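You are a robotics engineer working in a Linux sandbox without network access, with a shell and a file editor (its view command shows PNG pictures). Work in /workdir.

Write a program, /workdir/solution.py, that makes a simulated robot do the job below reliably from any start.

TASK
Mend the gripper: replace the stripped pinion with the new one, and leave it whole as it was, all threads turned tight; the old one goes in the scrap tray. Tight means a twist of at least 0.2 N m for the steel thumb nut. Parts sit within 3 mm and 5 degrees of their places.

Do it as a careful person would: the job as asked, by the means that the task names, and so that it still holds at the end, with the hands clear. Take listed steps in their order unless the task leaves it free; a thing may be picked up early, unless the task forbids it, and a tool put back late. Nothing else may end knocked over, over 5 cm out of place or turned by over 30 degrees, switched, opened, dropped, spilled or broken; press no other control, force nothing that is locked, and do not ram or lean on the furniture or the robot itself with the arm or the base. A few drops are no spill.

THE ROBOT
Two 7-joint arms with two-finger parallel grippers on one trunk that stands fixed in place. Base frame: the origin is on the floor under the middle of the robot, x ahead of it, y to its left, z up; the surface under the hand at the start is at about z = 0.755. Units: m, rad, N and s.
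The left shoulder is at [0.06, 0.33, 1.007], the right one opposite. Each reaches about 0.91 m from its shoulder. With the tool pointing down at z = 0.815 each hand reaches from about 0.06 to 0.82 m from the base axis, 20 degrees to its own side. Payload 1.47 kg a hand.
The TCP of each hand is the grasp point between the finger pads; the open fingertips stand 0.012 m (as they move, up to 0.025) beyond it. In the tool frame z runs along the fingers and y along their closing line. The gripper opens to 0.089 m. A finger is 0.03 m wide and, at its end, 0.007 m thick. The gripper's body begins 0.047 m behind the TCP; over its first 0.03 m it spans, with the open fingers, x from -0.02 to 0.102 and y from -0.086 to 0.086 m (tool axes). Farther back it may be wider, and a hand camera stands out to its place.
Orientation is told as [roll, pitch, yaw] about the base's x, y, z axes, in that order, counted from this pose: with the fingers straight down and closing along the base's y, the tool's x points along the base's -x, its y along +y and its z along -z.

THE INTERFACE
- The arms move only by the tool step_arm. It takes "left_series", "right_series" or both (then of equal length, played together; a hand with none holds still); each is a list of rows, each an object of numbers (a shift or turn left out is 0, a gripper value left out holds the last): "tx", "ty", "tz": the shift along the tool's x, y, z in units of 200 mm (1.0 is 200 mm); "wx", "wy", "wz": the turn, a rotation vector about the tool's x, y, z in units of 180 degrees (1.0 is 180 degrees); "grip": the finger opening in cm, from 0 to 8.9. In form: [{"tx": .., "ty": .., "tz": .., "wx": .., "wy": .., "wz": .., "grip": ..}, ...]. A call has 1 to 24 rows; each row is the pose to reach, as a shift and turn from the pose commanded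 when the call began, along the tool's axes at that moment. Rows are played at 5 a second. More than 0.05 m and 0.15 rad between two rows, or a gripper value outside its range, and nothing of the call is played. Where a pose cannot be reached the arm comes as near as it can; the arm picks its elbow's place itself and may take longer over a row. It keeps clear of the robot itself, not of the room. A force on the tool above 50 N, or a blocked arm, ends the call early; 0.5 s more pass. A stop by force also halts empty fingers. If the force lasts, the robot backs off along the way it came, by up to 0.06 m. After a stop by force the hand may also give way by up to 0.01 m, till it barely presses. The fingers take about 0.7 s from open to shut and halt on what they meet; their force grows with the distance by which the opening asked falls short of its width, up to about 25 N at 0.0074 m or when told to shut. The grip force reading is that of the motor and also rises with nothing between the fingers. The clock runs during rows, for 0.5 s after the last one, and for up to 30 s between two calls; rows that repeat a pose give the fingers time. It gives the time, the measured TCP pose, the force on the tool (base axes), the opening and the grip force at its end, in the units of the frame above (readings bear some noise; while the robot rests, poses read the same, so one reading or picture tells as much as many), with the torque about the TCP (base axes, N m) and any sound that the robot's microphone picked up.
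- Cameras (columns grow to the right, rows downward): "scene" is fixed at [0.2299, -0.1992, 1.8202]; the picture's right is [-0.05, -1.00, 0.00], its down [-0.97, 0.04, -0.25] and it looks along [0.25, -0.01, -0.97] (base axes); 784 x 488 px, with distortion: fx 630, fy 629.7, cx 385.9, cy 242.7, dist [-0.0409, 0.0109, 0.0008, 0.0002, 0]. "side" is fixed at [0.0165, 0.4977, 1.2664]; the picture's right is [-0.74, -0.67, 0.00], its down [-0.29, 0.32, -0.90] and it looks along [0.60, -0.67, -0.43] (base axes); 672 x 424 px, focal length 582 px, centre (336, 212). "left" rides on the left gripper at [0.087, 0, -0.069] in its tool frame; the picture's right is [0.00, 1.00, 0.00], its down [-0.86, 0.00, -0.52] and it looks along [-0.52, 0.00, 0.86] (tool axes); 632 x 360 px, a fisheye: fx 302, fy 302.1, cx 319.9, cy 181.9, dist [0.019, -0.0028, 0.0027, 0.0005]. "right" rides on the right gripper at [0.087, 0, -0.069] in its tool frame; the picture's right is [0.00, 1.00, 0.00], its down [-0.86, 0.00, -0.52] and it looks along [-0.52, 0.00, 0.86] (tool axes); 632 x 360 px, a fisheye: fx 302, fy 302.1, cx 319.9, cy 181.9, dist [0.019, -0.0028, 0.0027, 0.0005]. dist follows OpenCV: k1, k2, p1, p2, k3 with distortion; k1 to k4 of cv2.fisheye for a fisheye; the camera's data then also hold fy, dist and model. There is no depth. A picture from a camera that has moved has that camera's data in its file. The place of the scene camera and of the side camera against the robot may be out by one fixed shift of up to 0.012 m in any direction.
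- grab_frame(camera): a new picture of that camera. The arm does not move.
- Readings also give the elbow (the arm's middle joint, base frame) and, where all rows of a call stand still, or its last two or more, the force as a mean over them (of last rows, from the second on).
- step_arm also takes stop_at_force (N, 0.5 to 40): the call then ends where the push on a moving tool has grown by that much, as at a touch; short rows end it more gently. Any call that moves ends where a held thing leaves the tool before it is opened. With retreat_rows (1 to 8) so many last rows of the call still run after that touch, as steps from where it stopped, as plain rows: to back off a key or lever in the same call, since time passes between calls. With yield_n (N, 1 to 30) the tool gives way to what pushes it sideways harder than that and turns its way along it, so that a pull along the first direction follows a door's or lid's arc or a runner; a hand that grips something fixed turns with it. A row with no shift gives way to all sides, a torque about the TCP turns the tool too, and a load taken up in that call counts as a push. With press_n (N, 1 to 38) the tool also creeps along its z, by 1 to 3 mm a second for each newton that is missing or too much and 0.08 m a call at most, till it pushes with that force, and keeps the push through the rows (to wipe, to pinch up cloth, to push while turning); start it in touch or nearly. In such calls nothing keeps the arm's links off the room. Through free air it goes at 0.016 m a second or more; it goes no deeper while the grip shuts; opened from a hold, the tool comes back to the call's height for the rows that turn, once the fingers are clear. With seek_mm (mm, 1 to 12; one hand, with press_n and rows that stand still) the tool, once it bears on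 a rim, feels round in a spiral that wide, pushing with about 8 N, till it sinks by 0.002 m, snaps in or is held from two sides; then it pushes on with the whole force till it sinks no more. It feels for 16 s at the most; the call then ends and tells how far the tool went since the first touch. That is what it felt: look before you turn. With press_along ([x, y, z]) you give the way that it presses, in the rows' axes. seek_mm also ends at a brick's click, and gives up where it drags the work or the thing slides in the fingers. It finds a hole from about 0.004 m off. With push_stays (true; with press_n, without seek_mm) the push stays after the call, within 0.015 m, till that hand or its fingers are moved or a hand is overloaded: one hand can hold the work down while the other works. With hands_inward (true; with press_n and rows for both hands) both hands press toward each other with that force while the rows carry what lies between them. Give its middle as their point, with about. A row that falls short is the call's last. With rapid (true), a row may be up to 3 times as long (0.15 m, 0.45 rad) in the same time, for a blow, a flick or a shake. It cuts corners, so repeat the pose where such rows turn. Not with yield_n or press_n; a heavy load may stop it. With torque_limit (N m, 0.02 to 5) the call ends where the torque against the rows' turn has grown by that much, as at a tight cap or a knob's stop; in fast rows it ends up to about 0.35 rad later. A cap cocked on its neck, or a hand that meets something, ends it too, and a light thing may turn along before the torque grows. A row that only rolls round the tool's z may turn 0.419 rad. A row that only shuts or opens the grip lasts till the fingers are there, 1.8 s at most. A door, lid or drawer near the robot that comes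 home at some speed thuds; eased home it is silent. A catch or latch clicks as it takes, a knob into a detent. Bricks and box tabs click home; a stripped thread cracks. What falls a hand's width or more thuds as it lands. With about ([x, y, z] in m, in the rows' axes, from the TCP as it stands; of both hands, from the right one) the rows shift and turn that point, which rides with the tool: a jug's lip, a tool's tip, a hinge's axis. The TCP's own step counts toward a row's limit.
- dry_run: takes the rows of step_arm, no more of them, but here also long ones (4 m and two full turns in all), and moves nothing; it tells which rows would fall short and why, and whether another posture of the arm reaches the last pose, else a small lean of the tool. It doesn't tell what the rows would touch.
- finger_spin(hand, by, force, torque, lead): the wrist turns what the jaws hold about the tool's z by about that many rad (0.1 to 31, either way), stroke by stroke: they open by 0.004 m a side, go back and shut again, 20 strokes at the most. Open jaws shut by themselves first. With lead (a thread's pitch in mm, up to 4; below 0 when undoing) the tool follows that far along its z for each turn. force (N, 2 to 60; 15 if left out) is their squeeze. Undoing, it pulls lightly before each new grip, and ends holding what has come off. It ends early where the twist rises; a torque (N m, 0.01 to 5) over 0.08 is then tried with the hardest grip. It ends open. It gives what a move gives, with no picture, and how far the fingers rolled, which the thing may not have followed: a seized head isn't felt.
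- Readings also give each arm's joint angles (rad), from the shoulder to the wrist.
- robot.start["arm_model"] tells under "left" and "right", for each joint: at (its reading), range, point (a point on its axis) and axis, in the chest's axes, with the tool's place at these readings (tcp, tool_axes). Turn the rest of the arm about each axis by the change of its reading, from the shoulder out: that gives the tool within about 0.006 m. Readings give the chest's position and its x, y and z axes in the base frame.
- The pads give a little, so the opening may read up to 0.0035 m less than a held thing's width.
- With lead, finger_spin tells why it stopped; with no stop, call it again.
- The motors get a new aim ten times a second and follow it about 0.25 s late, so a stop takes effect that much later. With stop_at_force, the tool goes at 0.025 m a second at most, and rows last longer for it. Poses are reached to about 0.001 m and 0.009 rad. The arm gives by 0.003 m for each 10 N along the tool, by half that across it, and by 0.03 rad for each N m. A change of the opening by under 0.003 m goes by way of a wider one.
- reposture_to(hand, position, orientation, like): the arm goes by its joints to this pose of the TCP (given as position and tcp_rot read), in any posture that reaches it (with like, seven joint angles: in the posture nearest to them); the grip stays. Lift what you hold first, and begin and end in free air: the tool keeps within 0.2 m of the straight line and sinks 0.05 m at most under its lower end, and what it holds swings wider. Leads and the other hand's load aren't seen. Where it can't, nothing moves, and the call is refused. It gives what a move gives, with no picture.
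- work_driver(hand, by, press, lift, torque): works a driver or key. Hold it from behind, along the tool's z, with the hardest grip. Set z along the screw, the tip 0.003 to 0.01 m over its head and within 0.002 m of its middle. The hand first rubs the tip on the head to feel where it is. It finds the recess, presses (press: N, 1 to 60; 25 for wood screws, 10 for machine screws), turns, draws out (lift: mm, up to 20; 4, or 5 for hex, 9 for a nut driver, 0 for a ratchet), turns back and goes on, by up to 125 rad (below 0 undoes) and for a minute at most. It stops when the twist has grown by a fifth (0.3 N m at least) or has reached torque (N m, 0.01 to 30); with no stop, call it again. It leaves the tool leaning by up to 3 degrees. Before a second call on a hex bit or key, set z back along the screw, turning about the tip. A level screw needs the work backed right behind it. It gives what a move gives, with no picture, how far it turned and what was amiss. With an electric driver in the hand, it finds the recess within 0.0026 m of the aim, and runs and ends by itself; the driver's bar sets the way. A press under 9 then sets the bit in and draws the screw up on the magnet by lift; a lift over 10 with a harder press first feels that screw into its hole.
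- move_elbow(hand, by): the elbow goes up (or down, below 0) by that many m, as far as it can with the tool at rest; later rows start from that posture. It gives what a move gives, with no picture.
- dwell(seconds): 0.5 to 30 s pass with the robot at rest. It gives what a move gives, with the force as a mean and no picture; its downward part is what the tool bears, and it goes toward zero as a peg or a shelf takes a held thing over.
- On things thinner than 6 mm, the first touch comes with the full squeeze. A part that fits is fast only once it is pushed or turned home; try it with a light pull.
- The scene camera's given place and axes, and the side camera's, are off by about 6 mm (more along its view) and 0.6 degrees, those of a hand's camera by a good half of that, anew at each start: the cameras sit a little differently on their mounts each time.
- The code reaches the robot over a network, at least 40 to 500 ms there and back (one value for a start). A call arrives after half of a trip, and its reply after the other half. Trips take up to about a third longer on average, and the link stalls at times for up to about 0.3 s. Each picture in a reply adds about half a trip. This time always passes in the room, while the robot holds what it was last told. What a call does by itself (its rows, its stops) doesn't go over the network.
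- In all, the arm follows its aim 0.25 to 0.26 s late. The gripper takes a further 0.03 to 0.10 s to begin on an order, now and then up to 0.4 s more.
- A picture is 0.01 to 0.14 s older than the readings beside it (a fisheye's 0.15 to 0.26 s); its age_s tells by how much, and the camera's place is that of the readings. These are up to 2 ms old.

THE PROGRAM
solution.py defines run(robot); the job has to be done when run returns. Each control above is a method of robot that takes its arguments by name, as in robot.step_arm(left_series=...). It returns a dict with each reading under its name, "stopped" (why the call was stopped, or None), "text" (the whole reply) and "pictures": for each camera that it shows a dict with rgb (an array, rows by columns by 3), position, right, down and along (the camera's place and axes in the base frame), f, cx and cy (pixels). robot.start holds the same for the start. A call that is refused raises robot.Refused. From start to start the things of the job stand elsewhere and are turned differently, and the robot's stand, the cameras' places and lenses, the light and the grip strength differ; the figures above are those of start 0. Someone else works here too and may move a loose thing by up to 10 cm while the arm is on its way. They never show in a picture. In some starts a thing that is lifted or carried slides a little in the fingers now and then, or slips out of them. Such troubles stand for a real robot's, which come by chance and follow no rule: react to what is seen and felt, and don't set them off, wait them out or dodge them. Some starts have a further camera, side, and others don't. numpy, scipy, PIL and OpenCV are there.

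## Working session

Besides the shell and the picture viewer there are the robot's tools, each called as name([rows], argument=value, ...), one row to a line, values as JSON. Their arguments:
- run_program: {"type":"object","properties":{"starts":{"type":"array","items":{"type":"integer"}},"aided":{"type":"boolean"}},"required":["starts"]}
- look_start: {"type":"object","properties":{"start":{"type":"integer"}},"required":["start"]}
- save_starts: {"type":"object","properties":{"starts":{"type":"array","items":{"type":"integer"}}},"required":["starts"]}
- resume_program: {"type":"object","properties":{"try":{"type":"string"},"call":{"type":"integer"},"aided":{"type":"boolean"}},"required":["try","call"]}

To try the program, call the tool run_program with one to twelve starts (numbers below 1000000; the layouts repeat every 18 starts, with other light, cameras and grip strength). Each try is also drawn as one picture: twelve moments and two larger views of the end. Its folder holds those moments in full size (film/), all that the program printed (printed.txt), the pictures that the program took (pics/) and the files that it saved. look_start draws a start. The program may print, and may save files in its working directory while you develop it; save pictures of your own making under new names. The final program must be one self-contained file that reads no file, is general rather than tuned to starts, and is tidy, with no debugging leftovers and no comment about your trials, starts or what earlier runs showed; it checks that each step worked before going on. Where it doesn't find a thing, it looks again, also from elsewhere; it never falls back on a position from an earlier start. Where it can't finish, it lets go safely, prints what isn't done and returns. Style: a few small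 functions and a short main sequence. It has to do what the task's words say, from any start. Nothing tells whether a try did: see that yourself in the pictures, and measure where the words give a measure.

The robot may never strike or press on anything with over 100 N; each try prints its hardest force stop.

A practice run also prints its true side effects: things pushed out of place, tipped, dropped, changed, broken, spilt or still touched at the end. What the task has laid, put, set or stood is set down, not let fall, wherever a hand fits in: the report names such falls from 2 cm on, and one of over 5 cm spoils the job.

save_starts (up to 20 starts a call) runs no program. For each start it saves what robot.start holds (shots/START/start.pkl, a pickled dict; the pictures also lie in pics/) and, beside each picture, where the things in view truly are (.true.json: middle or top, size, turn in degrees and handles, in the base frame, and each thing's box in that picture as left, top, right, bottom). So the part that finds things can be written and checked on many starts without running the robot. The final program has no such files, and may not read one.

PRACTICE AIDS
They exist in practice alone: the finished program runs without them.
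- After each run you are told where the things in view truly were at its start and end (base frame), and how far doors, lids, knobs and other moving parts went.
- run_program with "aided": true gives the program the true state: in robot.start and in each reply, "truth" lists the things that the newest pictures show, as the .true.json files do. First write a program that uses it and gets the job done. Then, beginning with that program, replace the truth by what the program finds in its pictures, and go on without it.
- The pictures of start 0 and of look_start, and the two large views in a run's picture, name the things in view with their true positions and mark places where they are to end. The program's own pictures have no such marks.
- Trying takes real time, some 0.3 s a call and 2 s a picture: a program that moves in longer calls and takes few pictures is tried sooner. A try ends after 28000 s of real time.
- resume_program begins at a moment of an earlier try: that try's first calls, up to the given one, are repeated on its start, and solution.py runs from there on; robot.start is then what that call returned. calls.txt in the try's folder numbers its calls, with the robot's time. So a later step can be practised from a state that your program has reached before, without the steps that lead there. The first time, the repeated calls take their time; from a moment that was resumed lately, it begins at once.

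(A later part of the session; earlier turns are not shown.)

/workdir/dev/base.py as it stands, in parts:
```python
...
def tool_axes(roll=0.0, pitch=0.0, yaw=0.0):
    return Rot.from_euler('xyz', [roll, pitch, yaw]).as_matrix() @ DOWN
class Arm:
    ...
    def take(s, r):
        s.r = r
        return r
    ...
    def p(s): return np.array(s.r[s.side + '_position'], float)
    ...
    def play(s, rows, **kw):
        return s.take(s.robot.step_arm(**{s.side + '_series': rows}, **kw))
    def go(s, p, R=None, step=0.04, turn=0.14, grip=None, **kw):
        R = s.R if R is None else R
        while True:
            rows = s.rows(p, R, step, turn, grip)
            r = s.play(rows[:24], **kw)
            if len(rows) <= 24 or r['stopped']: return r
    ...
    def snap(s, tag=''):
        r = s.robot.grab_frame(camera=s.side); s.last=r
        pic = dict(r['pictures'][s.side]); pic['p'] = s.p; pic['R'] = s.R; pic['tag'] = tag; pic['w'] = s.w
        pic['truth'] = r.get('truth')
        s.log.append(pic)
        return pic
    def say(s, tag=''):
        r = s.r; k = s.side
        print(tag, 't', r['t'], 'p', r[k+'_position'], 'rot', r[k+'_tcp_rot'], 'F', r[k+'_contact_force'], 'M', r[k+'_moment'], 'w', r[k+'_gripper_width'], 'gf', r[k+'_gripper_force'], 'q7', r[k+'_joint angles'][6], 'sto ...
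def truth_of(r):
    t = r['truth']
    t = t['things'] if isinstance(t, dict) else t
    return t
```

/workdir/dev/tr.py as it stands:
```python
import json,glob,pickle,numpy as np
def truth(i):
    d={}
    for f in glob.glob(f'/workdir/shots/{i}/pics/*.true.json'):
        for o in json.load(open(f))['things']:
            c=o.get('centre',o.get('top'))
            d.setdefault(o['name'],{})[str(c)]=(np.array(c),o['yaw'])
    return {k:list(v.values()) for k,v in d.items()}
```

```bash
cd /workdir; ls runs/004_start4 runs/004_start4/pics; cat > dev/mont.py <<'EOF'
import sys,cv2,numpy as np
def mont(ims,cols,out,scale=1.0):
    ims=[cv2.resize(i,None,fx=scale,fy=scale,interpolation=cv2.INTER_CUBIC if scale>1 else cv2.INTER_AREA) if scale!=1 else i for i in ims]
    h=max(i.shape[0] for i in ims); w=max(i.shape[1] for i in ims)
    rows=(len(ims)+cols-1)//cols
    W=np.zeros((h*rows,w*cols,3),np.uint8)
    for k,i in enumerate(ims): W[h*(k//cols):h*(k//cols)+i.shape[0],w*(k%cols):w*(k%cols)+i.shape[1]]=i
    cv2.imwrite(out,W[...,::-1])
if __name__=='__main__':
    mont([cv2.imread(f)[...,::-1] for f in sys.argv[4:]],int(sys.argv[2]),sys.argv[1],float(sys.argv[3]))
EOF
python3 -c "
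import sys; sys.path.insert(0,'dev')
from mont import *
import pickle
L=pickle.load(open('runs/004_start4/log.pkl','rb'))
mont([l['rgb'] for l in L],2,'view/a.png',1.3)
for l in L: print(l['R'].T@(l['position']-l['p']), l['R'].T@l['along'], l['age_s'])
"
```

```text
runs/004_start4:
calls.txt
film
film.png
log.pkl
pics
printed.txt
solution.py

runs/004_start4/pics:
000_left.json
000_left.png
000_right.json
000_right.png
000_scene.json
000_scene.png
000_side.json
000_side.png
002_right.json
002_right.png
004_right.json
004_right.png
007_right.json
007_right.png
009_right.json
009_right.png
011_right.json
011_right.png
014_right.json
014_right.png
017_right.json
017_right.png
019_right.json
019_right.png
[ 0.0869  0.0002 -0.0688] [-0.5162  0.0013  0.8565] 0.239
[ 0.08723823  0.0005     -0.06902566] [-0.51741237  0.0009      0.85566689] 0.239
[ 0.08703883  0.0003     -0.06932606] [-0.51751237  0.0011      0.85566669] 0.238
[ 0.08696163  0.0005     -0.06927406] [-0.51658856  0.0014      0.85623489] 0.228
[ 0.08724665 -0.00025936 -0.06866364] [-0.51667396 -0.00134151  0.85625536] 0.248
[ 0.08699182 -0.00034388 -0.06946074] [-5.16134099e-01  8.37451346e-04  8.56552293e-01] 0.256
[ 0.08673775 -0.0003306  -0.06852637] [-0.5195109   0.00102979  0.85446209] 0.236
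[ 0.08670209  0.00021988 -0.06910058] [-0.51755787  0.00329536  0.85559512] 0.249
```

View /workdir/view/a.png

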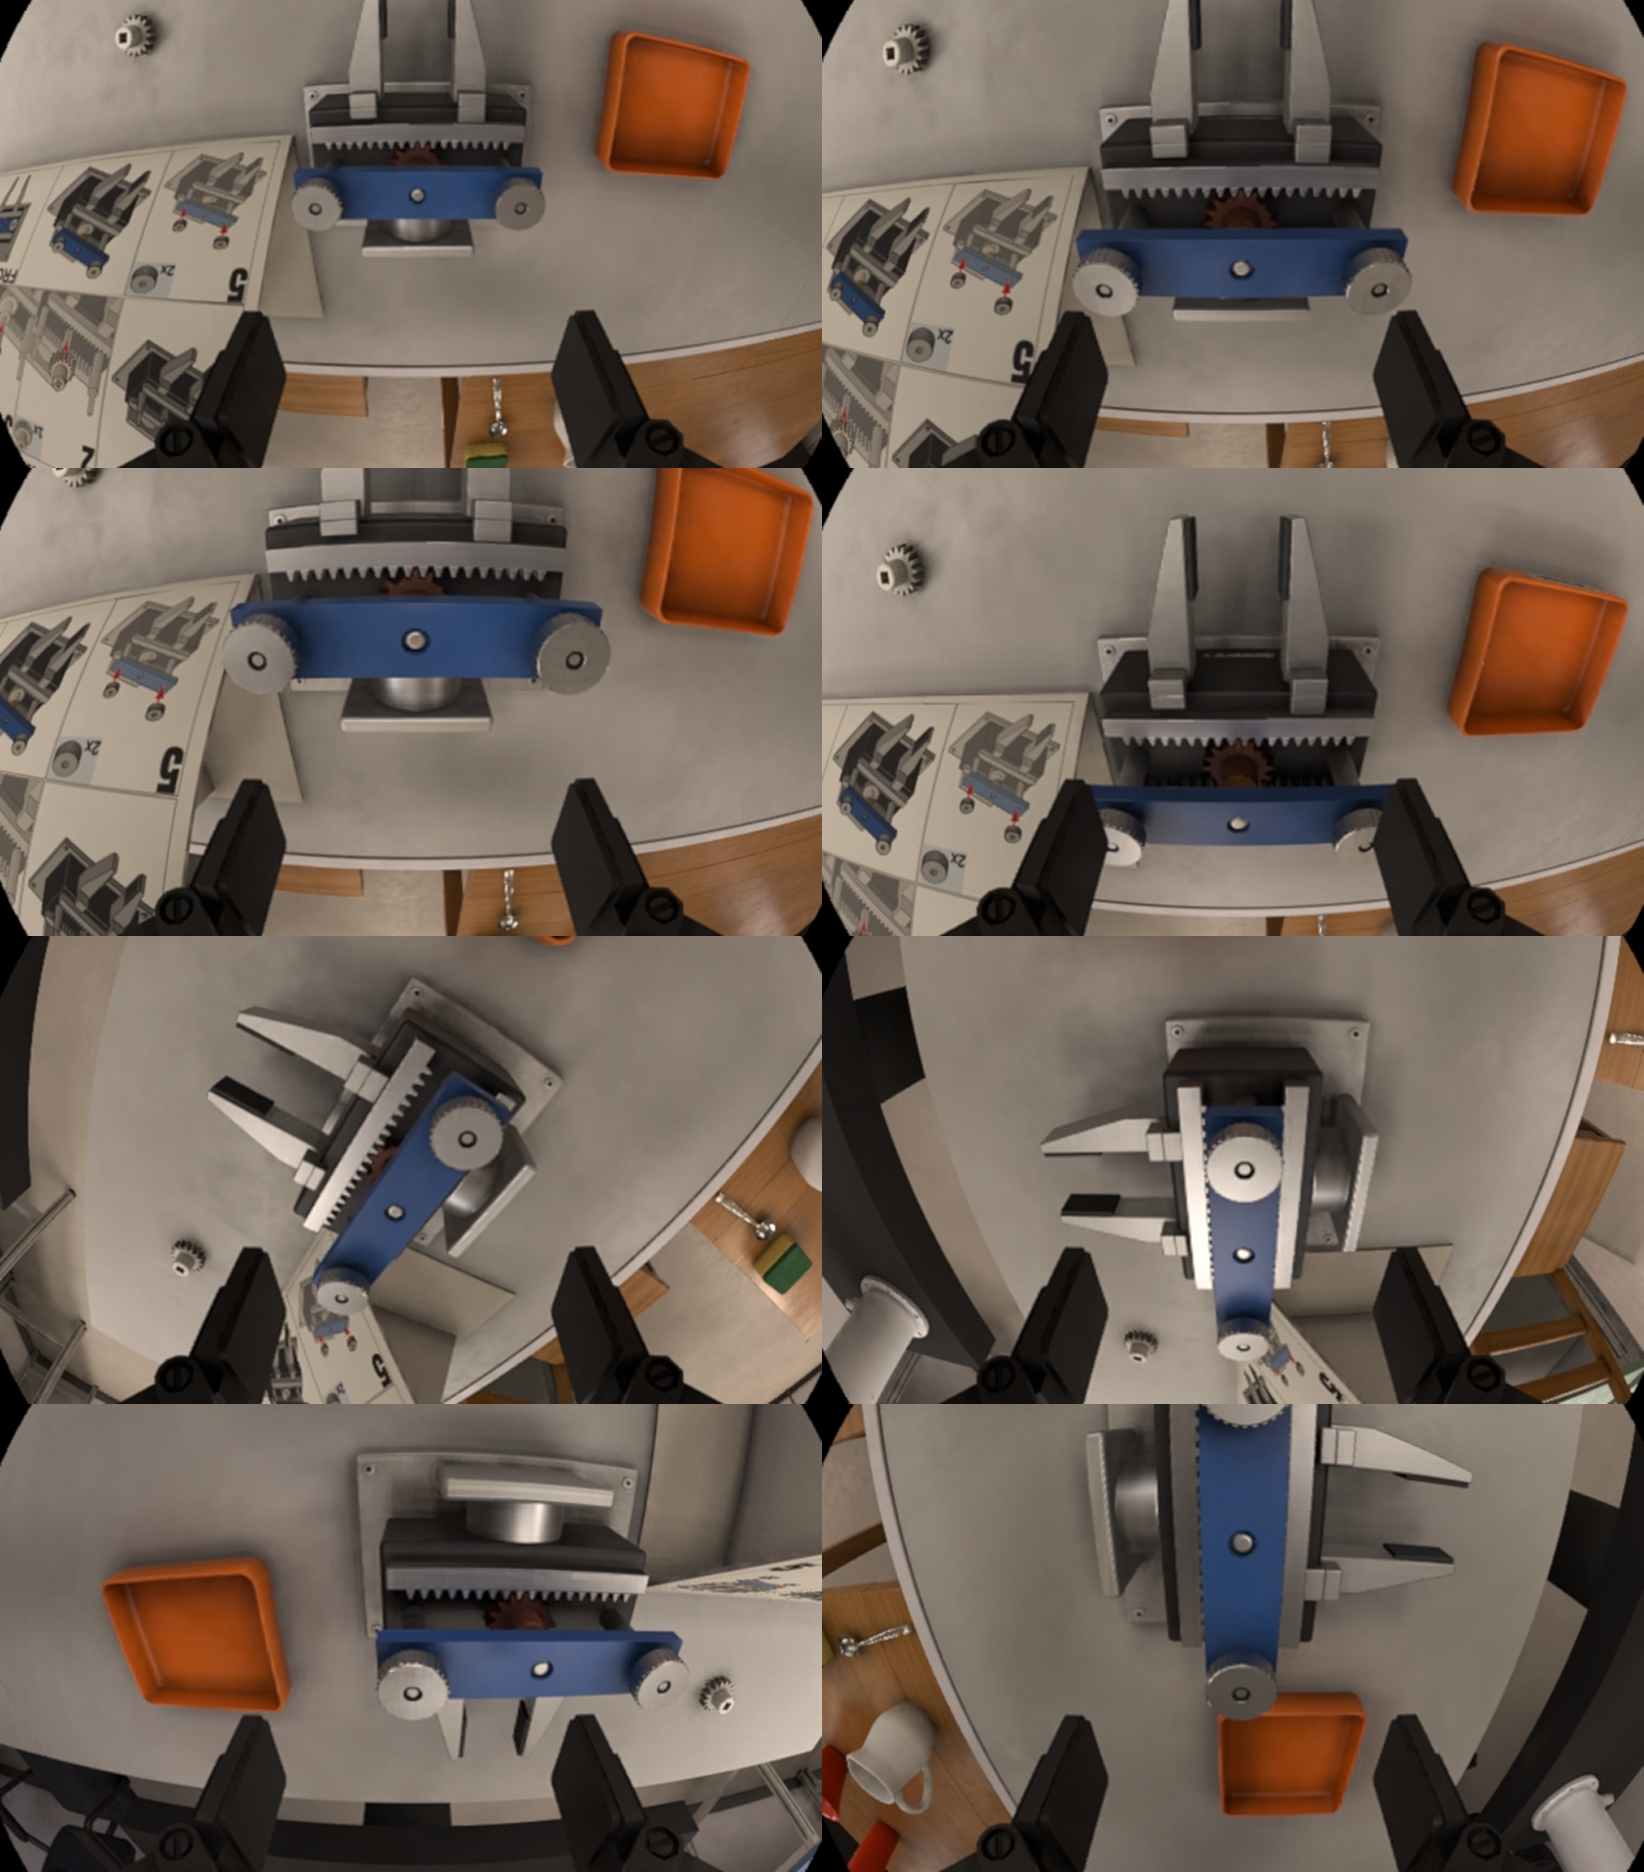

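```bash
cd /workdir; cat > dev/e2.py <<'EOF'
def things(r,name): return [(o['centre'],o['yaw'],o['tilt']) for o in truth_of(r) if o['name']==name]
def run(robot):
    a = Arm(robot, 'right')
    B = np.array([o for o in truth_of(robot.start) if o['name']=='bearing bridge'][0]['centre'])
    N = B+[0,0.052,0]; N[2]=0.92
    R0=tool_axes(yaw=-0.8)
    a.go(N, R0, grip=0.04); a.say('go')
    a.take(robot.dwell(seconds=0.5)); a.say('dwell')
    a.take(robot.dwell(seconds=1.5)); a.say('dwell')
    print(N)
    for k in range(3):
        a.go(N,R0); a.say('fix')
    for d in [0.0005]*4+[-0.0005]*6+[0.01,-0.01]:
        p0=a.p
        a.go(a.p+[d,0,0], a.R); print(d, np.round((a.p-p0)*1000,1), a.r['right_tcp_rot'])
    for k in range(2): a.go(N,R0); a.say('fix')
    N[2]=0.890
    for k in range(3): a.go(N,R0); a.say('down')
    a.snap()
    t0=time.time()
    r=a.take(robot.finger_spin(hand='right',by=-12,force=30,torque=1.0,lead=-1.0)); print(r['text']); print(r.keys()); print(time.time()-t0)
    a.snap(); print(things(a.last,'steel thumb nut'))
    pickle.dump(a.log, open('log.pkl','wb'))
EOF
cat dev/base.py dev/e2.py > solution.py
```

```text
(no output)
```

run_program(starts=[4], aided=true)

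```text
start 4: the program ran to its end; ended at 85 s after 26 calls; force stops 0; side effects: none; picture: runs/005_start4/film.png
truly, at the start (base frame, m): pinion middle [0.464, -0.298, 0.767], turned 81.0 degrees; bronze sleeve middle [0.57, -0.07, 0.845], turned -90.0 degrees; bearing bridge middle [0.57, -0.07, 0.857], turned -90.0 degrees; steel thumb nut middle [0.57, -0.018, 0.869], turned -90.0 degrees; steel thumb nut middle [0.57, -0.122, 0.869], turned -90.0 degrees; stripped pinion middle [0.57, -0.07, 0.827], turned -90.0 degrees; scrap top [0.53, 0.14, 0.759], turned -90.0 degrees; scrap tray middle [0.53, 0.14, 0.769], turned -90.0 degrees
truly, at the end (base frame, m): pinion middle [0.464, -0.298, 0.767], turned 81.0 degrees; bronze sleeve middle [0.57, -0.07, 0.845], turned -90.0 degrees; bearing bridge middle [0.57, -0.07, 0.857], turned -90.0 degrees; steel thumb nut middle [0.57, -0.018, 0.871], turned -123.0 degrees; steel thumb nut middle [0.57, -0.122, 0.869], turned -90.0 degrees; stripped pinion middle [0.57, -0.07, 0.827], turned -90.0 degrees; scrap top [0.53, 0.14, 0.759], turned -90.0 degrees; scrap tray middle [0.53, 0.14, 0.769], turned -90.0 degrees; gripper leaflet middle [0.66, -0.377, 0.888], turned -90.0 degrees; milk jug middle [0.935, 0.17, 0.79], turned 100.0 degrees; teaspoon middle [0.945, 0.04, 0.747], turned 8.0 degrees
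[0.002, 0.003, -0.799]
-0.0005 [-0.9  0.2  0.2] [0.003, 0.003, -0.799]
-0.0005 [-0.1 -0.1 -0.1] [0.003, 0.003, -0.799]
-0.0005 [-0.9  0.1 -0.1] [0.003, 0.003, -0.799]
-0.0005 [-0.1 -0.1 -0.1] [0.003, 0.003, -0.799]
-0.0005 [-0.6 -0.4  0.1] [0.003, 0.003, -0.799]
-0.0005 [ 0.  -0.1  0. ] [0.003, 0.003, -0.799]
0.01 [9.3 1.  0.4] [0.003, 0.003, -0.799]
-0.01 [-10.1  -0.3  -0.1] [0.003, 0.003, -0.799]
fix t 19.6 p [0.5698, -0.0183, 0.9203] rot [0.003, 0.003, -0.799] F [0.7, 0.6, 0.2] M [0.02, 0.01, 0.01] w 0.0404 gf 0.0 q7 -1.997 stop None
fix t 20.5 p [0.5702, -0.0183, 0.9192] rot [-0.004, -0.004, -0.799] F [-0.9, -0.2, 0.4] M [0.01, -0.05, 0.04] w 0.0397 gf 0.1 q7 -1.991 stop None
down t 21.4 p [0.5713, -0.0175, 0.8916] rot [0.0, -0.002, -0.804] F [0.0, -0.3, 0.8] M [-0.03, 0.02, 0.01] w 0.0397 gf 0.1 q7 -1.997 stop None
down t 22.3 p [0.569, -0.0178, 0.8884] rot [0.0, 0.0, -0.8] F [1.2, -0.6, -0.2] M [0.01, -0.02, 0.03] w 0.0397 gf 0.1 q7 -2.002 stop None
down t 23.1 p [0.57, -0.0176, 0.8899] rot [0.0, -0.002, -0.8] F [0.5, -0.1, 0.4] M [0.01, -0.02, -0.03] w 0.0397 gf 0.1 q7 -2.004 stop None
t: 84.5
left_position: [0.3817, 0.0879, 1.1238]
left_tcp_rot: [0.0, 0.0, 0.0]
left_contact_force: [0.2, -0.4, 0.1]
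left_mean force: [0.04, 0.15, 0.01]
left_moment: [0.0, 0.01, -0.01]
left_gripper_width: 0.0888
left_gripper_force: 0.0
left_joint angles: [0.777, -0.239, -0.112, 1.841, -0.026, 1.539, -2.471]
left_elbow: [0.0505, 0.3486, 1.3048]
right_position: [0.5702, -0.0178, 0.8918]
right_tcp_rot: [-0.009, 0.01, -1.358]
right_contact_force: [0.0, -0.3, -0.1]
right_mean force: [0.1, 0.02, 0.0]
right_moment: [0.04, 0.02, 0.03]
right_gripper_width: 0.0386
right_gripper_force: 0.0
right_joint angles: [0.494, 0.501, 0.063, 1.581, -0.021, 1.065, -1.223]
right_elbow: [0.2235, -0.2387, 1.2413]
chest position: [-0.0001, -0.0001, 1.007]
chest axes: [[1.0, 0.0, 0.0], [0.0, 1.0, 0.0], [0.0, 0.0, 1.0]]
fingers rolled: -12.008
strokes: 5
dict_keys(['stopped', 'text', 't', 'left_position', 'left_tcp_rot', 'left_contact_force', 'left_mean force', 'left_moment', 'left_gripper_width', 'left_gripper_force', 'left_joint angles', 'left_elbow', 'right_position', 'right_tcp_rot', 'right_contact_force', 'right_mean force', 'right_moment', 'right_gripper_width', 'right_gripper_force', 'right_joint angles', 'right_elbow', 'chest position', 'chest axes', 'fingers rolled', 'strokes', 'truth', 'pictures'])
113.70229291915894
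[([0.57, -0.018, 0.871], -123.0, 0), ([0.57, -0.122, 0.869], -90.0, 0)]
```

```bash
cd /workdir; d=$(ls -d runs/* | tail -1); echo $d; head -30 $d/printed.txt
```

```text
runs/005_start4
go t 2.5 p [0.5713, -0.0191, 0.9206] rot [0.002, 0.003, -0.803] F [-0.4, 0.4, 1.2] M [0.03, 0.04, -0.02] w 0.0405 gf 0.1 q7 -2.0 stop None
dwell t 3.6 p [0.5709, -0.0184, 0.9195] rot [0.003, 0.003, -0.799] F [1.1, 0.3, -0.2] M [-0.02, 0.0, 0.0] w 0.04 gf 0.1 q7 -2.002 stop None
dwell t 5.8 p [0.5709, -0.0184, 0.9195] rot [0.003, 0.003, -0.799] F [1.6, -1.1, 0.1] M [0.02, -0.02, 0.02] w 0.04 gf 0.2 q7 -2.002 stop None
[ 0.57  -0.018  0.92 ]
fix t 6.6 p [0.569, -0.0181, 0.9207] rot [-0.003, -0.003, -0.8] F [-0.6, 0.2, -0.6] M [0.01, -0.03, 0.03] w 0.04 gf 0.0 q7 -1.993 stop None
fix t 7.5 p [0.5702, -0.0182, 0.9195] rot [-0.003, -0.003, -0.8] F [-0.2, 0.4, -0.2] M [0.02, 0.01, -0.03] w 0.04 gf 0.0 q7 -1.995 stop None
fix t 8.4 p [0.5698, -0.0177, 0.9202] rot [0.002, 0.003, -0.799] F [0.3, -0.2, -0.8] M [0.0, -0.01, -0.02] w 0.04 gf 0.1 q7 -1.998 stop None
0.0005 [0.  0.1 0.2] [0.003, 0.003, -0.799]
0.0005 [1.2 0.2 0. ] [0.002, 0.003, -0.799]
0.0005 [0.  0.  0.1] [0.003, 0.003, -0.799]
0.0005 [ 0.8  0.  -0.2] [0.002, 0.003, -0.799]
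-0.0005 [-0.9  0.2  0.2] [0.003, 0.003, -0.799]
-0.0005 [-0.1 -0.1 -0.1] [0.003, 0.003, -0.799]
-0.0005 [-0.9  0.1 -0.1] [0.003, 0.003, -0.799]
-0.0005 [-0.1 -0.1 -0.1] [0.003, 0.003, -0.799]
-0.0005 [-0.6 -0.4  0.1] [0.003, 0.003, -0.799]
-0.0005 [ 0.  -0.1  0. ] [0.003, 0.003, -0.799]
0.01 [9.3 1.  0.4] [0.003, 0.003, -0.799]
-0.01 [-10.1  -0.3  -0.1] [0.003, 0.003, -0.799]
fix t 19.6 p [0.5698, -0.0183, 0.9203] rot [0.003, 0.003, -0.799] F [0.7, 0.6, 0.2] M [0.02, 0.01, 0.01] w 0.0404 gf 0.0 q7 -1.997 stop None
fix t 20.5 p [0.5702, -0.0183, 0.9192] rot [-0.004, -0.004, -0.799] F [-0.9, -0.2, 0.4] M [0.01, -0.05, 0.04] w 0.0397 gf 0.1 q7 -1.991 stop None
down t 21.4 p [0.5713, -0.0175, 0.8916] rot [0.0, -0.002, -0.804] F [0.0, -0.3, 0.8] M [-0.03, 0.02, 0.01] w 0.0397 gf 0.1 q7 -1.997 stop None
down t 22.3 p [0.569, -0.0178, 0.8884] rot [0.0, 0.0, -0.8] F [1.2, -0.6, -0.2] M [0.01, -0.02, 0.03] w 0.0397 gf 0.1 q7 -2.002 stop None
down t 23.1 p [0.57, -0.0176, 0.8899] rot [0.0, -0.002, -0.8] F [0.5, -0.1, 0.4] M [0.01, -0.02, -0.03] w 0.0397 gf 0.1 q7 -2.004 stop None
t: 84.5
left_position: [0.3817, 0.0879, 1.1238]
left_tcp_rot: [0.0, 0.0, 0.0]
left_contact_force: [0.2, -0.4, 0.1]
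left_mean force: [0.04, 0.15, 0.01]
left_moment: [0.0, 0.01, -0.01]
```

```bash
cd /workdir; cat >> dev/base.py <<'EOF'
def things(r,name): return [(o['centre'],o['yaw'],o['tilt']) for o in truth_of(r) if o['name']==name]
def settle(a,p,R,tol=0.0004,n=4,**kw):
    for k in range(n):
        rows=a.rows(p,R,**kw)
        while len(rows)>22:
            a.play(rows[:22]); rows=a.rows(p,R,**kw)
        a.play(rows+[rows[-1]]*2)
        if np.linalg.norm(a.p-p)<tol: break
EOF
cat > dev/e3.py <<'EOF'
def run(robot):
    a = Arm(robot, 'right')
    B = np.array([o for o in truth_of(robot.start) if o['name']=='bearing bridge'][0]['centre'])
    N = B+[0,0.052,0]; N[2]=0.92
    R0=tool_axes(yaw=-3.1)
    a.go(N, tool_axes(yaw=-1.5), grip=0.036)
    settle(a,N,R0)
    N[2]=0.890
    settle(a,N,R0); a.say('down'); print(a.r['right_joint angles'])
    tot=0
    for k in range(34):
        t0=time.time()
        n=8; ang=3.1; 
        rows=[{'grip':0.0 if k==0 else 2.0}]
        for i in range(1,n+1):
            rows.append({'wz':-ang*i/n/np.pi,'tz':-(ang*i/n/2/np.pi*0.001)/0.2})
        a.play(rows); a.say('turn%d'%k); tot+=ang; t1=time.time()
        if tot>25:
            a.play([{'tz':-0.0015/0.2}]*3); a.say('  pull'); F=a.r.get('right_mean force'); print('   ',F)
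            if F[2]>-1.5:
                break
            a.play([{'tz':0.0015/0.2}])
        rows=[{'grip':3.5}]
        for i in range(1,n+1):
            rows.append({'wz':ang*i/n/np.pi})
        a.play(rows); a.say('   back'); print('   ',round(t1-t0,1),round(time.time()-t1,1),round(tot,1),things(a.r,'steel thumb nut'))
    print('total',tot)
    a.snap(); print(things(a.last,'steel thumb nut'))
    a.go(a.p+[0,0,0.02],a.R,step=0.005,stop_at_force=8); a.say('lift')
    a.snap(); print(things(a.last,'steel thumb nut'))
    pickle.dump(a.log, open('log.pkl','wb'))
EOF
cat dev/base.py dev/e3.py > solution.py
```

```text
(no output)
```

run_program(starts=[4], aided=true)

```text
start 4: the program ran to its end; ended at 67 s after 30 calls; force stops 0; side effects: gr nut0 is still touched; picture: runs/006_start4/film.png
truly, at the start (base frame, m): pinion middle [0.464, -0.298, 0.767], turned 81.0 degrees; bronze sleeve middle [0.57, -0.07, 0.845], turned -90.0 degrees; bearing bridge middle [0.57, -0.07, 0.857], turned -90.0 degrees; steel thumb nut middle [0.57, -0.018, 0.869], turned -90.0 degrees; steel thumb nut middle [0.57, -0.122, 0.869], turned -90.0 degrees; stripped pinion middle [0.57, -0.07, 0.827], turned -90.0 degrees; scrap top [0.53, 0.14, 0.759], turned -90.0 degrees; scrap tray middle [0.53, 0.14, 0.769], turned -90.0 degrees
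truly, at the end (base frame, m): pinion middle [0.464, -0.298, 0.767], turned 81.0 degrees; bronze sleeve middle [0.57, -0.07, 0.845], turned -90.0 degrees; bearing bridge middle [0.57, -0.07, 0.857], turned -90.0 degrees; steel thumb nut middle [0.57, -0.018, 0.873], turned 75.0 degrees; steel thumb nut middle [0.57, -0.122, 0.869], turned -90.0 degrees; stripped pinion middle [0.57, -0.07, 0.827], turned -90.0 degrees; scrap top [0.53, 0.14, 0.759], turned -90.0 degrees; scrap tray middle [0.53, 0.14, 0.769], turned -90.0 degrees; gripper leaflet middle [0.66, -0.377, 0.888], turned -90.0 degrees; milk jug middle [0.935, 0.17, 0.79], turned 100.0 degrees; teaspoon middle [0.945, 0.04, 0.747], turned 8.0 degrees
] rot [-0.003, 0.002, -3.1] F [-0.5, 0.8, 0.5] M [-0.01, 0.02, -0.01] w 0.0345 gf 0.2 q7 0.192 stop None
    8.6 5.3 12.4 [([0.57, -0.018, 0.871], -105.0, 0), ([0.57, -0.122, 0.869], -90.0, 0)]
turn4 t 41.2 p [0.5695, -0.0181, 0.8921] rot [-0.002, 0.002, 0.009] F [-2.5, -0.3, 0.4] M [0.03, 0.0, 0.0] w 0.0253 gf 13.6 q7 -2.704 stop None
   back t 43.9 p [0.571, -0.0176, 0.8921] rot [-0.003, 0.0, -3.098] F [-0.1, 0.2, 0.4] M [0.01, 0.03, -0.01] w 0.0347 gf 0.0 q7 0.192 stop None
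    6.6 3.9 15.5 [([0.57, -0.018, 0.871], 74.0, 0), ([0.57, -0.122, 0.869], -90.0, 0)]
turn5 t 46.5 p [0.5694, -0.018, 0.8926] rot [-0.002, 0.003, 0.012] F [-4.8, -2.5, 0.8] M [-0.01, 0.1, -0.04] w 0.0251 gf 14.1 q7 -2.709 stop None
   back t 49.6 p [0.571, -0.017, 0.8927] rot [-0.002, 0.002, -3.098] F [-0.2, 0.3, 0.1] M [0.01, -0.06, -0.01] w 0.0348 gf 0.1 q7 0.19 stop None
    5.2 4.7 18.6 [([0.57, -0.018, 0.872], -106.0, 0), ([0.57, -0.122, 0.869], -90.0, 0)]
turn6 t 52.3 p [0.569, -0.0182, 0.8931] rot [-0.001, 0.007, 0.012] F [-3.9, -3.7, 0.2] M [-0.04, 0.01, -0.01] w 0.0252 gf 14.1 q7 -2.705 stop None
   back t 55.4 p [0.5714, -0.0178, 0.8926] rot [-0.003, 0.002, -3.103] F [1.1, -0.2, -0.1] M [0.0, -0.03, 0.02] w 0.0349 gf 0.2 q7 0.197 stop None
    5.7 4.7 21.7 [([0.57, -0.018, 0.872], 74.0, 0), ([0.57, -0.122, 0.869], -90.0, 0)]
turn7 t 58.2 p [0.5689, -0.0181, 0.8938] rot [-0.005, 0.003, 0.012] F [-5.4, -3.4, 1.8] M [-0.05, 0.16, -0.02] w 0.0253 gf 14.2 q7 -2.704 stop None
   back t 61.2 p [0.5704, -0.0176, 0.8943] rot [-0.003, 0.002, -3.096] F [0.8, 0.8, -0.2] M [0.02, 0.01, 0.0] w 0.0347 gf 0.1 q7 0.201 stop None
    5.2 4.7 24.8 [([0.57, -0.018, 0.873], -106.0, 0), ([0.57, -0.122, 0.869], -90.0, 0)]
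turn8 t 63.9 p [0.5694, -0.0178, 0.8947] rot [-0.005, 0.001, 0.005] F [-2.8, -2.8, 3.5] M [0.0, 0.04, -0.03] w 0.0252 gf 14.5 q7 -2.691 stop None
  pull t 65.2 p [0.5695, -0.0178, 0.8947] rot [-0.005, 0.003, 0.005] F [-2.2, -2.6, -0.2] M [-0.06, 0.03, 0.01] w 0.0252 gf 13.9 q7 -2.691 stop None
    [-1.93, -2.1, -0.55]
total 27.900000000000006
[([0.57, -0.018, 0.873], 73.0, 0), ([0.57, -0.122, 0.869], -90.0, 0)]
lift t 66.6 p [0.5694, -0.0179, 0.8964] rot [-0.004, 0.0, 0.002] F [-2.2, -2.0, -0.5] M [-0.08, 0.07, -0.03] w 0.0252 gf 14.0 q7 -2.686 stop stopped in row 3 (right hand): the force on the tool changed by as much as was asked; the commanded pose now lies on the row's line, as far along as the tool got
[([0.57, -0.018, 0.873], 75.0, 0), ([0.57, -0.122, 0.869], -90.0, 0)]
```

```bash
cd /workdir; d=$(ls -d runs/* | tail -1); echo $d; head -14 $d/printed.txt | cut -c1-200
```

```text
runs/006_start4
down t 15.3 p [0.5705, -0.0176, 0.8904] rot [0.0, 0.0, -3.096] F [0.5, -0.5, -0.2] M [-0.02, -0.01, -0.02] w 0.0358 gf 0.1 q7 0.183 stop None
[1.194, 0.67, -0.852, 1.564, 0.536, 1.154, 0.183]
turn0 t 18.2 p [0.5696, -0.0178, 0.8909] rot [0.0, 0.0, 0.011] F [-5.3, -2.0, 3.2] M [-0.1, 0.14, -0.01] w 0.0261 gf 28.4 q7 -2.712 stop None
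   back t 21.3 p [0.5699, -0.017, 0.8905] rot [0.004, 0.003, -3.098] F [0.7, 1.6, -1.0] M [-0.03, 0.01, 0.01] w 0.0346 gf 0.1 q7 0.188 stop None
    7.5 5.6 3.1 [([0.57, -0.018, 0.869], 88.0, 0), ([0.57, -0.122, 0.869], -90.0, 0)]
turn1 t 24.0 p [0.5696, -0.0179, 0.8908] rot [0.0, 0.002, 0.007] F [-3.0, -3.0, 0.1] M [-0.02, 0.04, -0.02] w 0.0255 gf 14.3 q7 -2.707 stop None
   back t 26.6 p [0.571, -0.0171, 0.8907] rot [-0.004, 0.003, -3.103] F [1.5, -0.3, -0.1] M [0.01, 0.05, 0.02] w 0.0351 gf 0.0 q7 0.185 stop None
    7.3 4.8 6.2 [([0.57, -0.018, 0.87], -96.0, 0), ([0.57, -0.122, 0.869], -90.0, 0)]
turn2 t 29.3 p [0.5688, -0.018, 0.8907] rot [-0.002, 0.007, 0.01] F [-2.7, -0.9, 0.3] M [0.07, 0.07, -0.05] w 0.0251 gf 12.6 q7 -2.712 stop None
   back t 32.4 p [0.5707, -0.0172, 0.8922] rot [-0.004, 0.003, -3.098] F [0.6, 0.8, 0.8] M [-0.01, -0.04, -0.01] w 0.0347 gf 0.1 q7 0.187 stop None
    7.4 5.8 9.3 [([0.57, -0.018, 0.87], 76.0, 0), ([0.57, -0.122, 0.869], -90.0, 0)]
turn3 t 35.4 p [0.5693, -0.0181, 0.8927] rot [0.0, 0.003, 0.011] F [-6.1, -3.5, 4.4] M [-0.01, 0.15, -0.03] w 0.0253 gf 14.2 q7 -2.709 stop None
   back t 38.4 p [0.5711, -0.0176, 0.8916] rot [-0.003, 0.002, -3.1] F [-0.5, 0.8, 0.5] M [-0.01, 0.02, -0.01] w 0.0345 gf 0.2 q7 0.192 stop None
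    8.6 5.3 12.4 [([0.57, -0.018, 0.871], -105.0, 0), ([0.57, -0.122, 0.869], -90.0, 0)]
```

```bash
cd /workdir; tail -4 runs/006_start4/calls.txt; cat > dev/e4.py <<'EOF'
def run(robot):
    a = Arm(robot, 'right')
    tot=27.9
    n=8; ang=3.1
    for k in range(34):
        t0=time.time()
        rows=[{'grip':3.4}]
        for i in range(1,n+1):
            rows.append({'wz':ang*i/n/np.pi,'tz':0.0015/0.2 if k==0 else 0})
        a.play(rows)
        rows=[{'grip':2.0}]
        for i in range(1,n+1):
            rows.append({'wz':-ang*i/n/np.pi,'tz':-(ang*i/n/2/np.pi*0.001)/0.2})
        a.play(rows); tot+=ang
        z0=a.p[2]
        print(k,round(tot,1),round(time.time()-t0,1),a.p,things(a.r,'steel thumb nut')[0])
        if tot>45:
            r=a.play([{'tz':-0.003/0.2},{'tz':-0.006/0.2}],stop_at_force=4); print('   pull',round((a.p[2]-z0)*1000,1),a.f,bool(r['stopped']),things(a.r,'steel thumb nut')[0])
            if not r['stopped']: break
            a.play([{'tz':(a.p[2]-z0)/0.2}])
    print('total',tot)
    a.snap(); print(things(a.last,'steel thumb nut'))
    a.go(a.p+[0,0,0.03],a.R,step=0.005,stop_at_force=8); a.say('lift')
    a.snap(); print(things(a.last,'steel thumb nut'))
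    pickle.dump(a.log, open('log.pkl','wb'))
EOF
cat dev/base.py dev/e4.py > solution.py
```

```text
27 65.2 s step_arm
28 65.3 s grab_frame
29 66.6 s step_arm
30 66.8 s grab_frame
```

resume_program(try="006_start4", call=29, aided=true)

```text
start 4: the program ran to its end; ended at 107 s after 16 calls; force stops 0; side effects: gr nut0 is still touched; picture: runs/007_start4/film.png
truly, at the start (base frame, m): pinion middle [0.464, -0.298, 0.767], turned 81.0 degrees; bronze sleeve middle [0.57, -0.07, 0.845], turned -90.0 degrees; bearing bridge middle [0.57, -0.07, 0.857], turned -90.0 degrees; steel thumb nut middle [0.57, -0.018, 0.869], turned -90.0 degrees; steel thumb nut middle [0.57, -0.122, 0.869], turned -90.0 degrees; stripped pinion middle [0.57, -0.07, 0.827], turned -90.0 degrees; scrap top [0.53, 0.14, 0.759], turned -90.0 degrees; scrap tray middle [0.53, 0.14, 0.769], turned -90.0 degrees
truly, at the end (base frame, m): pinion middle [0.464, -0.298, 0.767], turned 81.0 degrees; bronze sleeve middle [0.57, -0.07, 0.845], turned -90.0 degrees; bearing bridge middle [0.57, -0.07, 0.857], turned -90.0 degrees; steel thumb nut middle [0.571, -0.017, 0.912], turned 73.0 degrees; steel thumb nut middle [0.57, -0.122, 0.869], turned -90.0 degrees; stripped pinion middle [0.57, -0.07, 0.827], turned -90.0 degrees; scrap top [0.53, 0.14, 0.759], turned -90.0 degrees; scrap tray middle [0.53, 0.14, 0.769], turned -90.0 degrees; gripper leaflet middle [0.66, -0.377, 0.888], turned -90.0 degrees; milk jug middle [0.935, 0.17, 0.79], turned 100.0 degrees; teaspoon middle [0.945, 0.04, 0.747], turned 8.0 degrees
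0 31.0 7.8 [ 0.5689 -0.0179  0.8936] ([0.57, -0.018, 0.874], -106.0, 0)
1 34.1 9.7 [ 0.5679 -0.0179  0.894 ] ([0.57, -0.018, 0.874], 73.0, 0)
2 37.2 8.6 [ 0.5693 -0.0177  0.8945] ([0.57, -0.018, 0.875], -108.0, 0)
3 40.3 8.4 [ 0.5698 -0.0177  0.8945] ([0.57, -0.018, 0.875], 71.0, 0)
4 43.4 9.4 [ 0.5694 -0.0178  0.895 ] ([0.57, -0.018, 0.875], -107.0, 0)
5 46.5 10.9 [ 0.5696 -0.018   0.8961] ([0.57, -0.018, 0.876], 73.0, 0)
   pull 5.5 [-1.2  0.8 -0.5] False ([0.571, -0.018, 0.881], 73.0, 0)
total 46.50000000000001
[([0.571, -0.018, 0.881], 73.0, 0), ([0.57, -0.122, 0.869], -90.0, 0)]
lift t 106.5 p [0.5703, -0.0175, 0.9322] rot [0.003, -0.003, 0.005] F [0.4, -0.2, -1.1] M [0.01, -0.01, -0.01] w 0.025 gf 14.0 q7 -2.676 stop None
[([0.571, -0.017, 0.912], 73.0, 0), ([0.57, -0.122, 0.869], -90.0, 0)]
```

```bash
cd /workdir; d=$(ls -d runs/* | tail -1); echo $d
```

```text
runs/007_start4
```

```bash
cd /workdir; python3 -c "
import sys; sys.path.insert(0,'dev')
from mont import *
import pickle
L=pickle.load(open('runs/007_start4/log.pkl','rb'))
mont([l['rgb'][100:,170:470] for l in L],2,'view/a.png',2.5)
"
```

```text
(no output)
```

View /workdir/view/a.png

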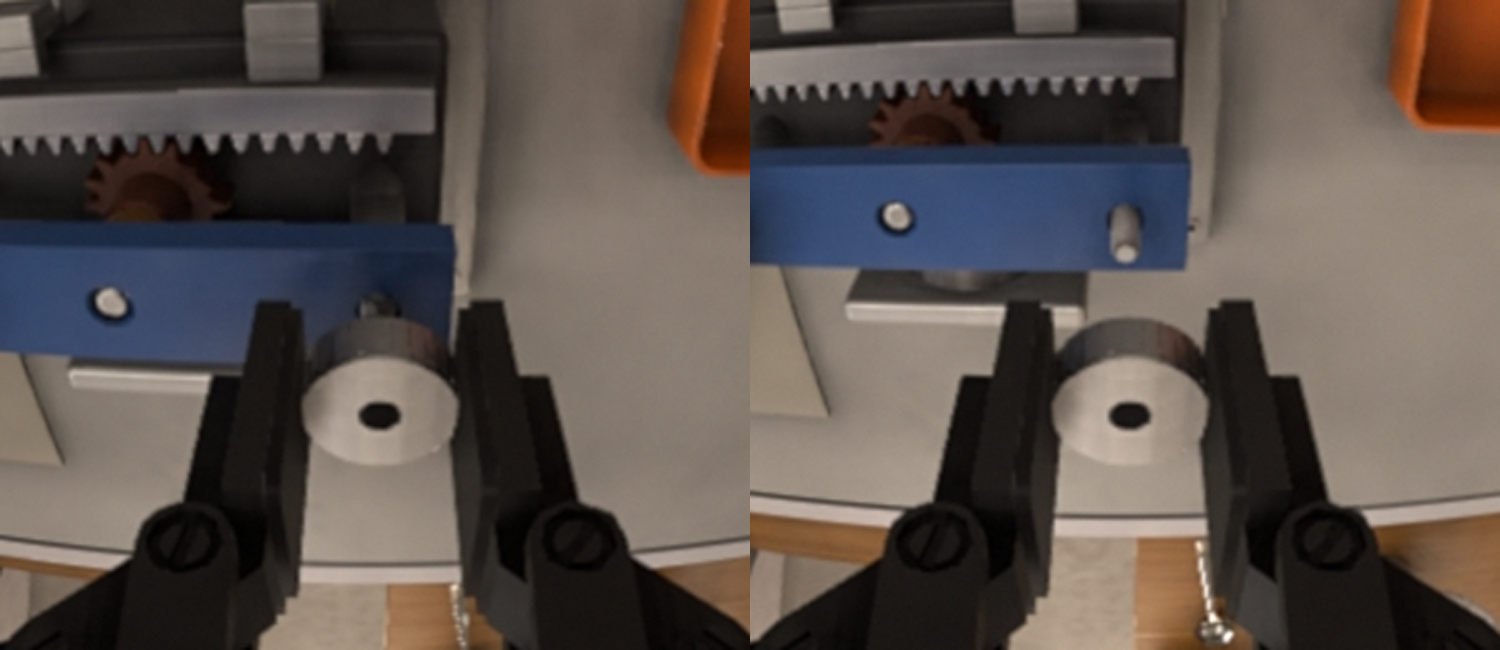

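```bash
cd /workdir; tail -4 runs/007_start4/calls.txt; cat >> dev/base.py <<'EOF'
def pth(a,*names):
    print('    truth:',[(o['name'][:8],o['centre'],o['yaw'],o['tilt']) for o in truth_of(a.r) if o['name'] in names])
def lower(a,dist,force=4,step=0.003):
    r=a.go(a.p-[0,0,dist],a.R,step=step,stop_at_force=force); a.say('lower'); return r['stopped']
def gripto(a,w): a.play([{'grip':w*100}]*1); a.say('grip')
EOF
cat > dev/e5.py <<'EOF'
def put(a,xy,R,z,w):
    a.go([xy[0],xy[1],a.p[2]],R); a.go([xy[0],xy[1],z+0.01],R); lower(a,0.02); gripto(a,w); a.go(a.p+[0,0,0.05],R); a.snap('put'); a.go([xy[0],xy[1],0.94],R)
def run(robot):
    a = Arm(robot, 'right')
    B=np.array([0.57,-0.07,0])
    R0=tool_axes()
    put(a,B[:2]+[-0.13,0.09],R0,0.782,0.04)
    N=B+[0,-0.052,0.93]
    a.go(N,tool_axes(yaw=-1.5),grip=0.036)
    R=tool_axes(yaw=-3.1)
    settle(a,N,R); N[2]=0.890; settle(a,N,R)
    n=8; ang=3.1; tot=0
    for k in range(20):
        rows=[{'grip':0.0 if k==0 else 2.0}]
        for i in range(1,n+1):
            rows.append({'wz':-ang*i/n/np.pi,'tz':-(ang*i/n/2/np.pi*0.001)/0.2})
        a.play(rows); tot+=ang
        z0=a.p[2]
        print(k,round(tot,1),a.p,a.f,things(a.r,'steel thumb nut'))
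        if tot>30:
            r=a.play([{'tz':-0.003/0.2},{'tz':-0.006/0.2}],stop_at_force=4); print('   pull',round((a.p[2]-z0)*1000,1),a.f,bool(r['stopped']))
            if not r['stopped']: break
            a.play([{'tz':(a.p[2]-z0)/0.2}])
        rows=[{'grip':3.4}]
        for i in range(1,n+1):
            rows.append({'wz':ang*i/n/np.pi})
        a.play(rows)
    a.go(a.p+[0,0,0.035],a.R,step=0.005,stop_at_force=8); a.say('lift')
    put(a,B[:2]+[-0.13,0.14],R0,0.782,0.04)
    R=tool_axes(yaw=-np.pi/2)
    settle(a,B+[0,0,0.92],R,grip=0.042); a.snap('bridge above')
    settle(a,B+[0,0,0.876],R); gripto(a,0.0); a.snap('bridge held')
    a.go(a.p+[0,0,0.04],a.R,step=0.004,stop_at_force=8); a.say('lift'); a.snap('bridge up'); pth(a,'bearing bridge','bronze sleeve')
    put(a,B[:2]+[-0.18,0.1],R,0.778,0.044)
    settle(a,B+[0,0,0.91],R0,grip=0.03); a.snap('sleeve above')
    settle(a,B+[0,0,0.866],R0); gripto(a,0.0); a.snap('sleeve held')
    a.go(a.p+[0,0,0.04],a.R,step=0.004,stop_at_force=8); a.say('lift'); a.snap('sleeve up'); pth(a,'bronze sleeve')
    a.go([a.p[0],a.p[1],0.93],R0)
    put(a,B[:2]+[-0.15,-0.1],R0,0.782,0.03)
    settle(a,B+[0,0,0.90],R0,grip=0.032); a.snap('pinion above')
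    settle(a,B+[0.06,0,0.90],R0,grip=0.032); a.snap('pinion above')
    settle(a,B+[0,0,0.90],R0,grip=0.032)
    pickle.dump(a.log, open('log.pkl','wb'))
EOF
cat dev/base.py dev/e5.py > solution.py
```

```text
42 103.3 s step_arm
43 103.5 s grab_frame
44 106.5 s step_arm
45 106.6 s grab_frame
```

```bash
cd /workdir; cat > dev/cam.py <<'EOF'
import numpy as np, cv2
def project(c,P):
    d=np.asarray(P,float)-c['position']
    x,y,z=d@c['right'],d@c['down'],d@c['along']
    k=c.get('dist')
    if c.get('model')=='fisheye':
        r=np.hypot(x,y)+1e-12; th=np.arctan2(r,z); t2=th*th
        s=th*(1+t2*(k[0]+t2*(k[1]+t2*(k[2]+t2*k[3]))))/r
        u,v=x*s,y*s
    else:
        z=np.maximum(z,1e-3); u,v=x/z,y/z
        if k is not None:
            r2=u*u+v*v; g=1+r2*(k[0]+r2*(k[1]+r2*k[4]))
            u,v=u*g+2*k[2]*u*v+k[3]*(r2+2*u*u), v*g+k[2]*(r2+2*v*v)+2*k[3]*u*v
    return np.stack([c['cx']+c['f']*u,c['cy']+c.get('fy',c['f'])*v],-1)
def ortho(c,ctr,z,hx,hy,res):
    xs=ctr[0]+np.arange(hx,-hx,-res); ys=ctr[1]+np.arange(hy,-hy,-res)
    X,Y=np.meshgrid(xs,ys,indexing='ij')
    uv=project(c,np.stack([X,Y,np.full_like(X,z)],-1)).astype(np.float32)
    return cv2.remap(c['rgb'],uv[...,0],uv[...,1],cv2.INTER_CUBIC)
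EOF
cd dev; python3 -c "
from tr import *; from cam import *; from mont import *
ims=[]
for i in [2,4,5,8,14,12]:
    B=truth(i)['bearing bridge'][0][0]
    s=pickle.load(open(f'../shots/{i}/start.pkl','rb'))
    im=ortho(s['pictures']['scene'],B,0.755,0.3,0.5,0.002)
    for k in range(0,300,50): im[k,::4]=255
    for k in range(0,500,50): im[::4,k]=255
    ims.append(im)
mont(ims,3,'../view/a.png')
"
```

```text
(no output)
```

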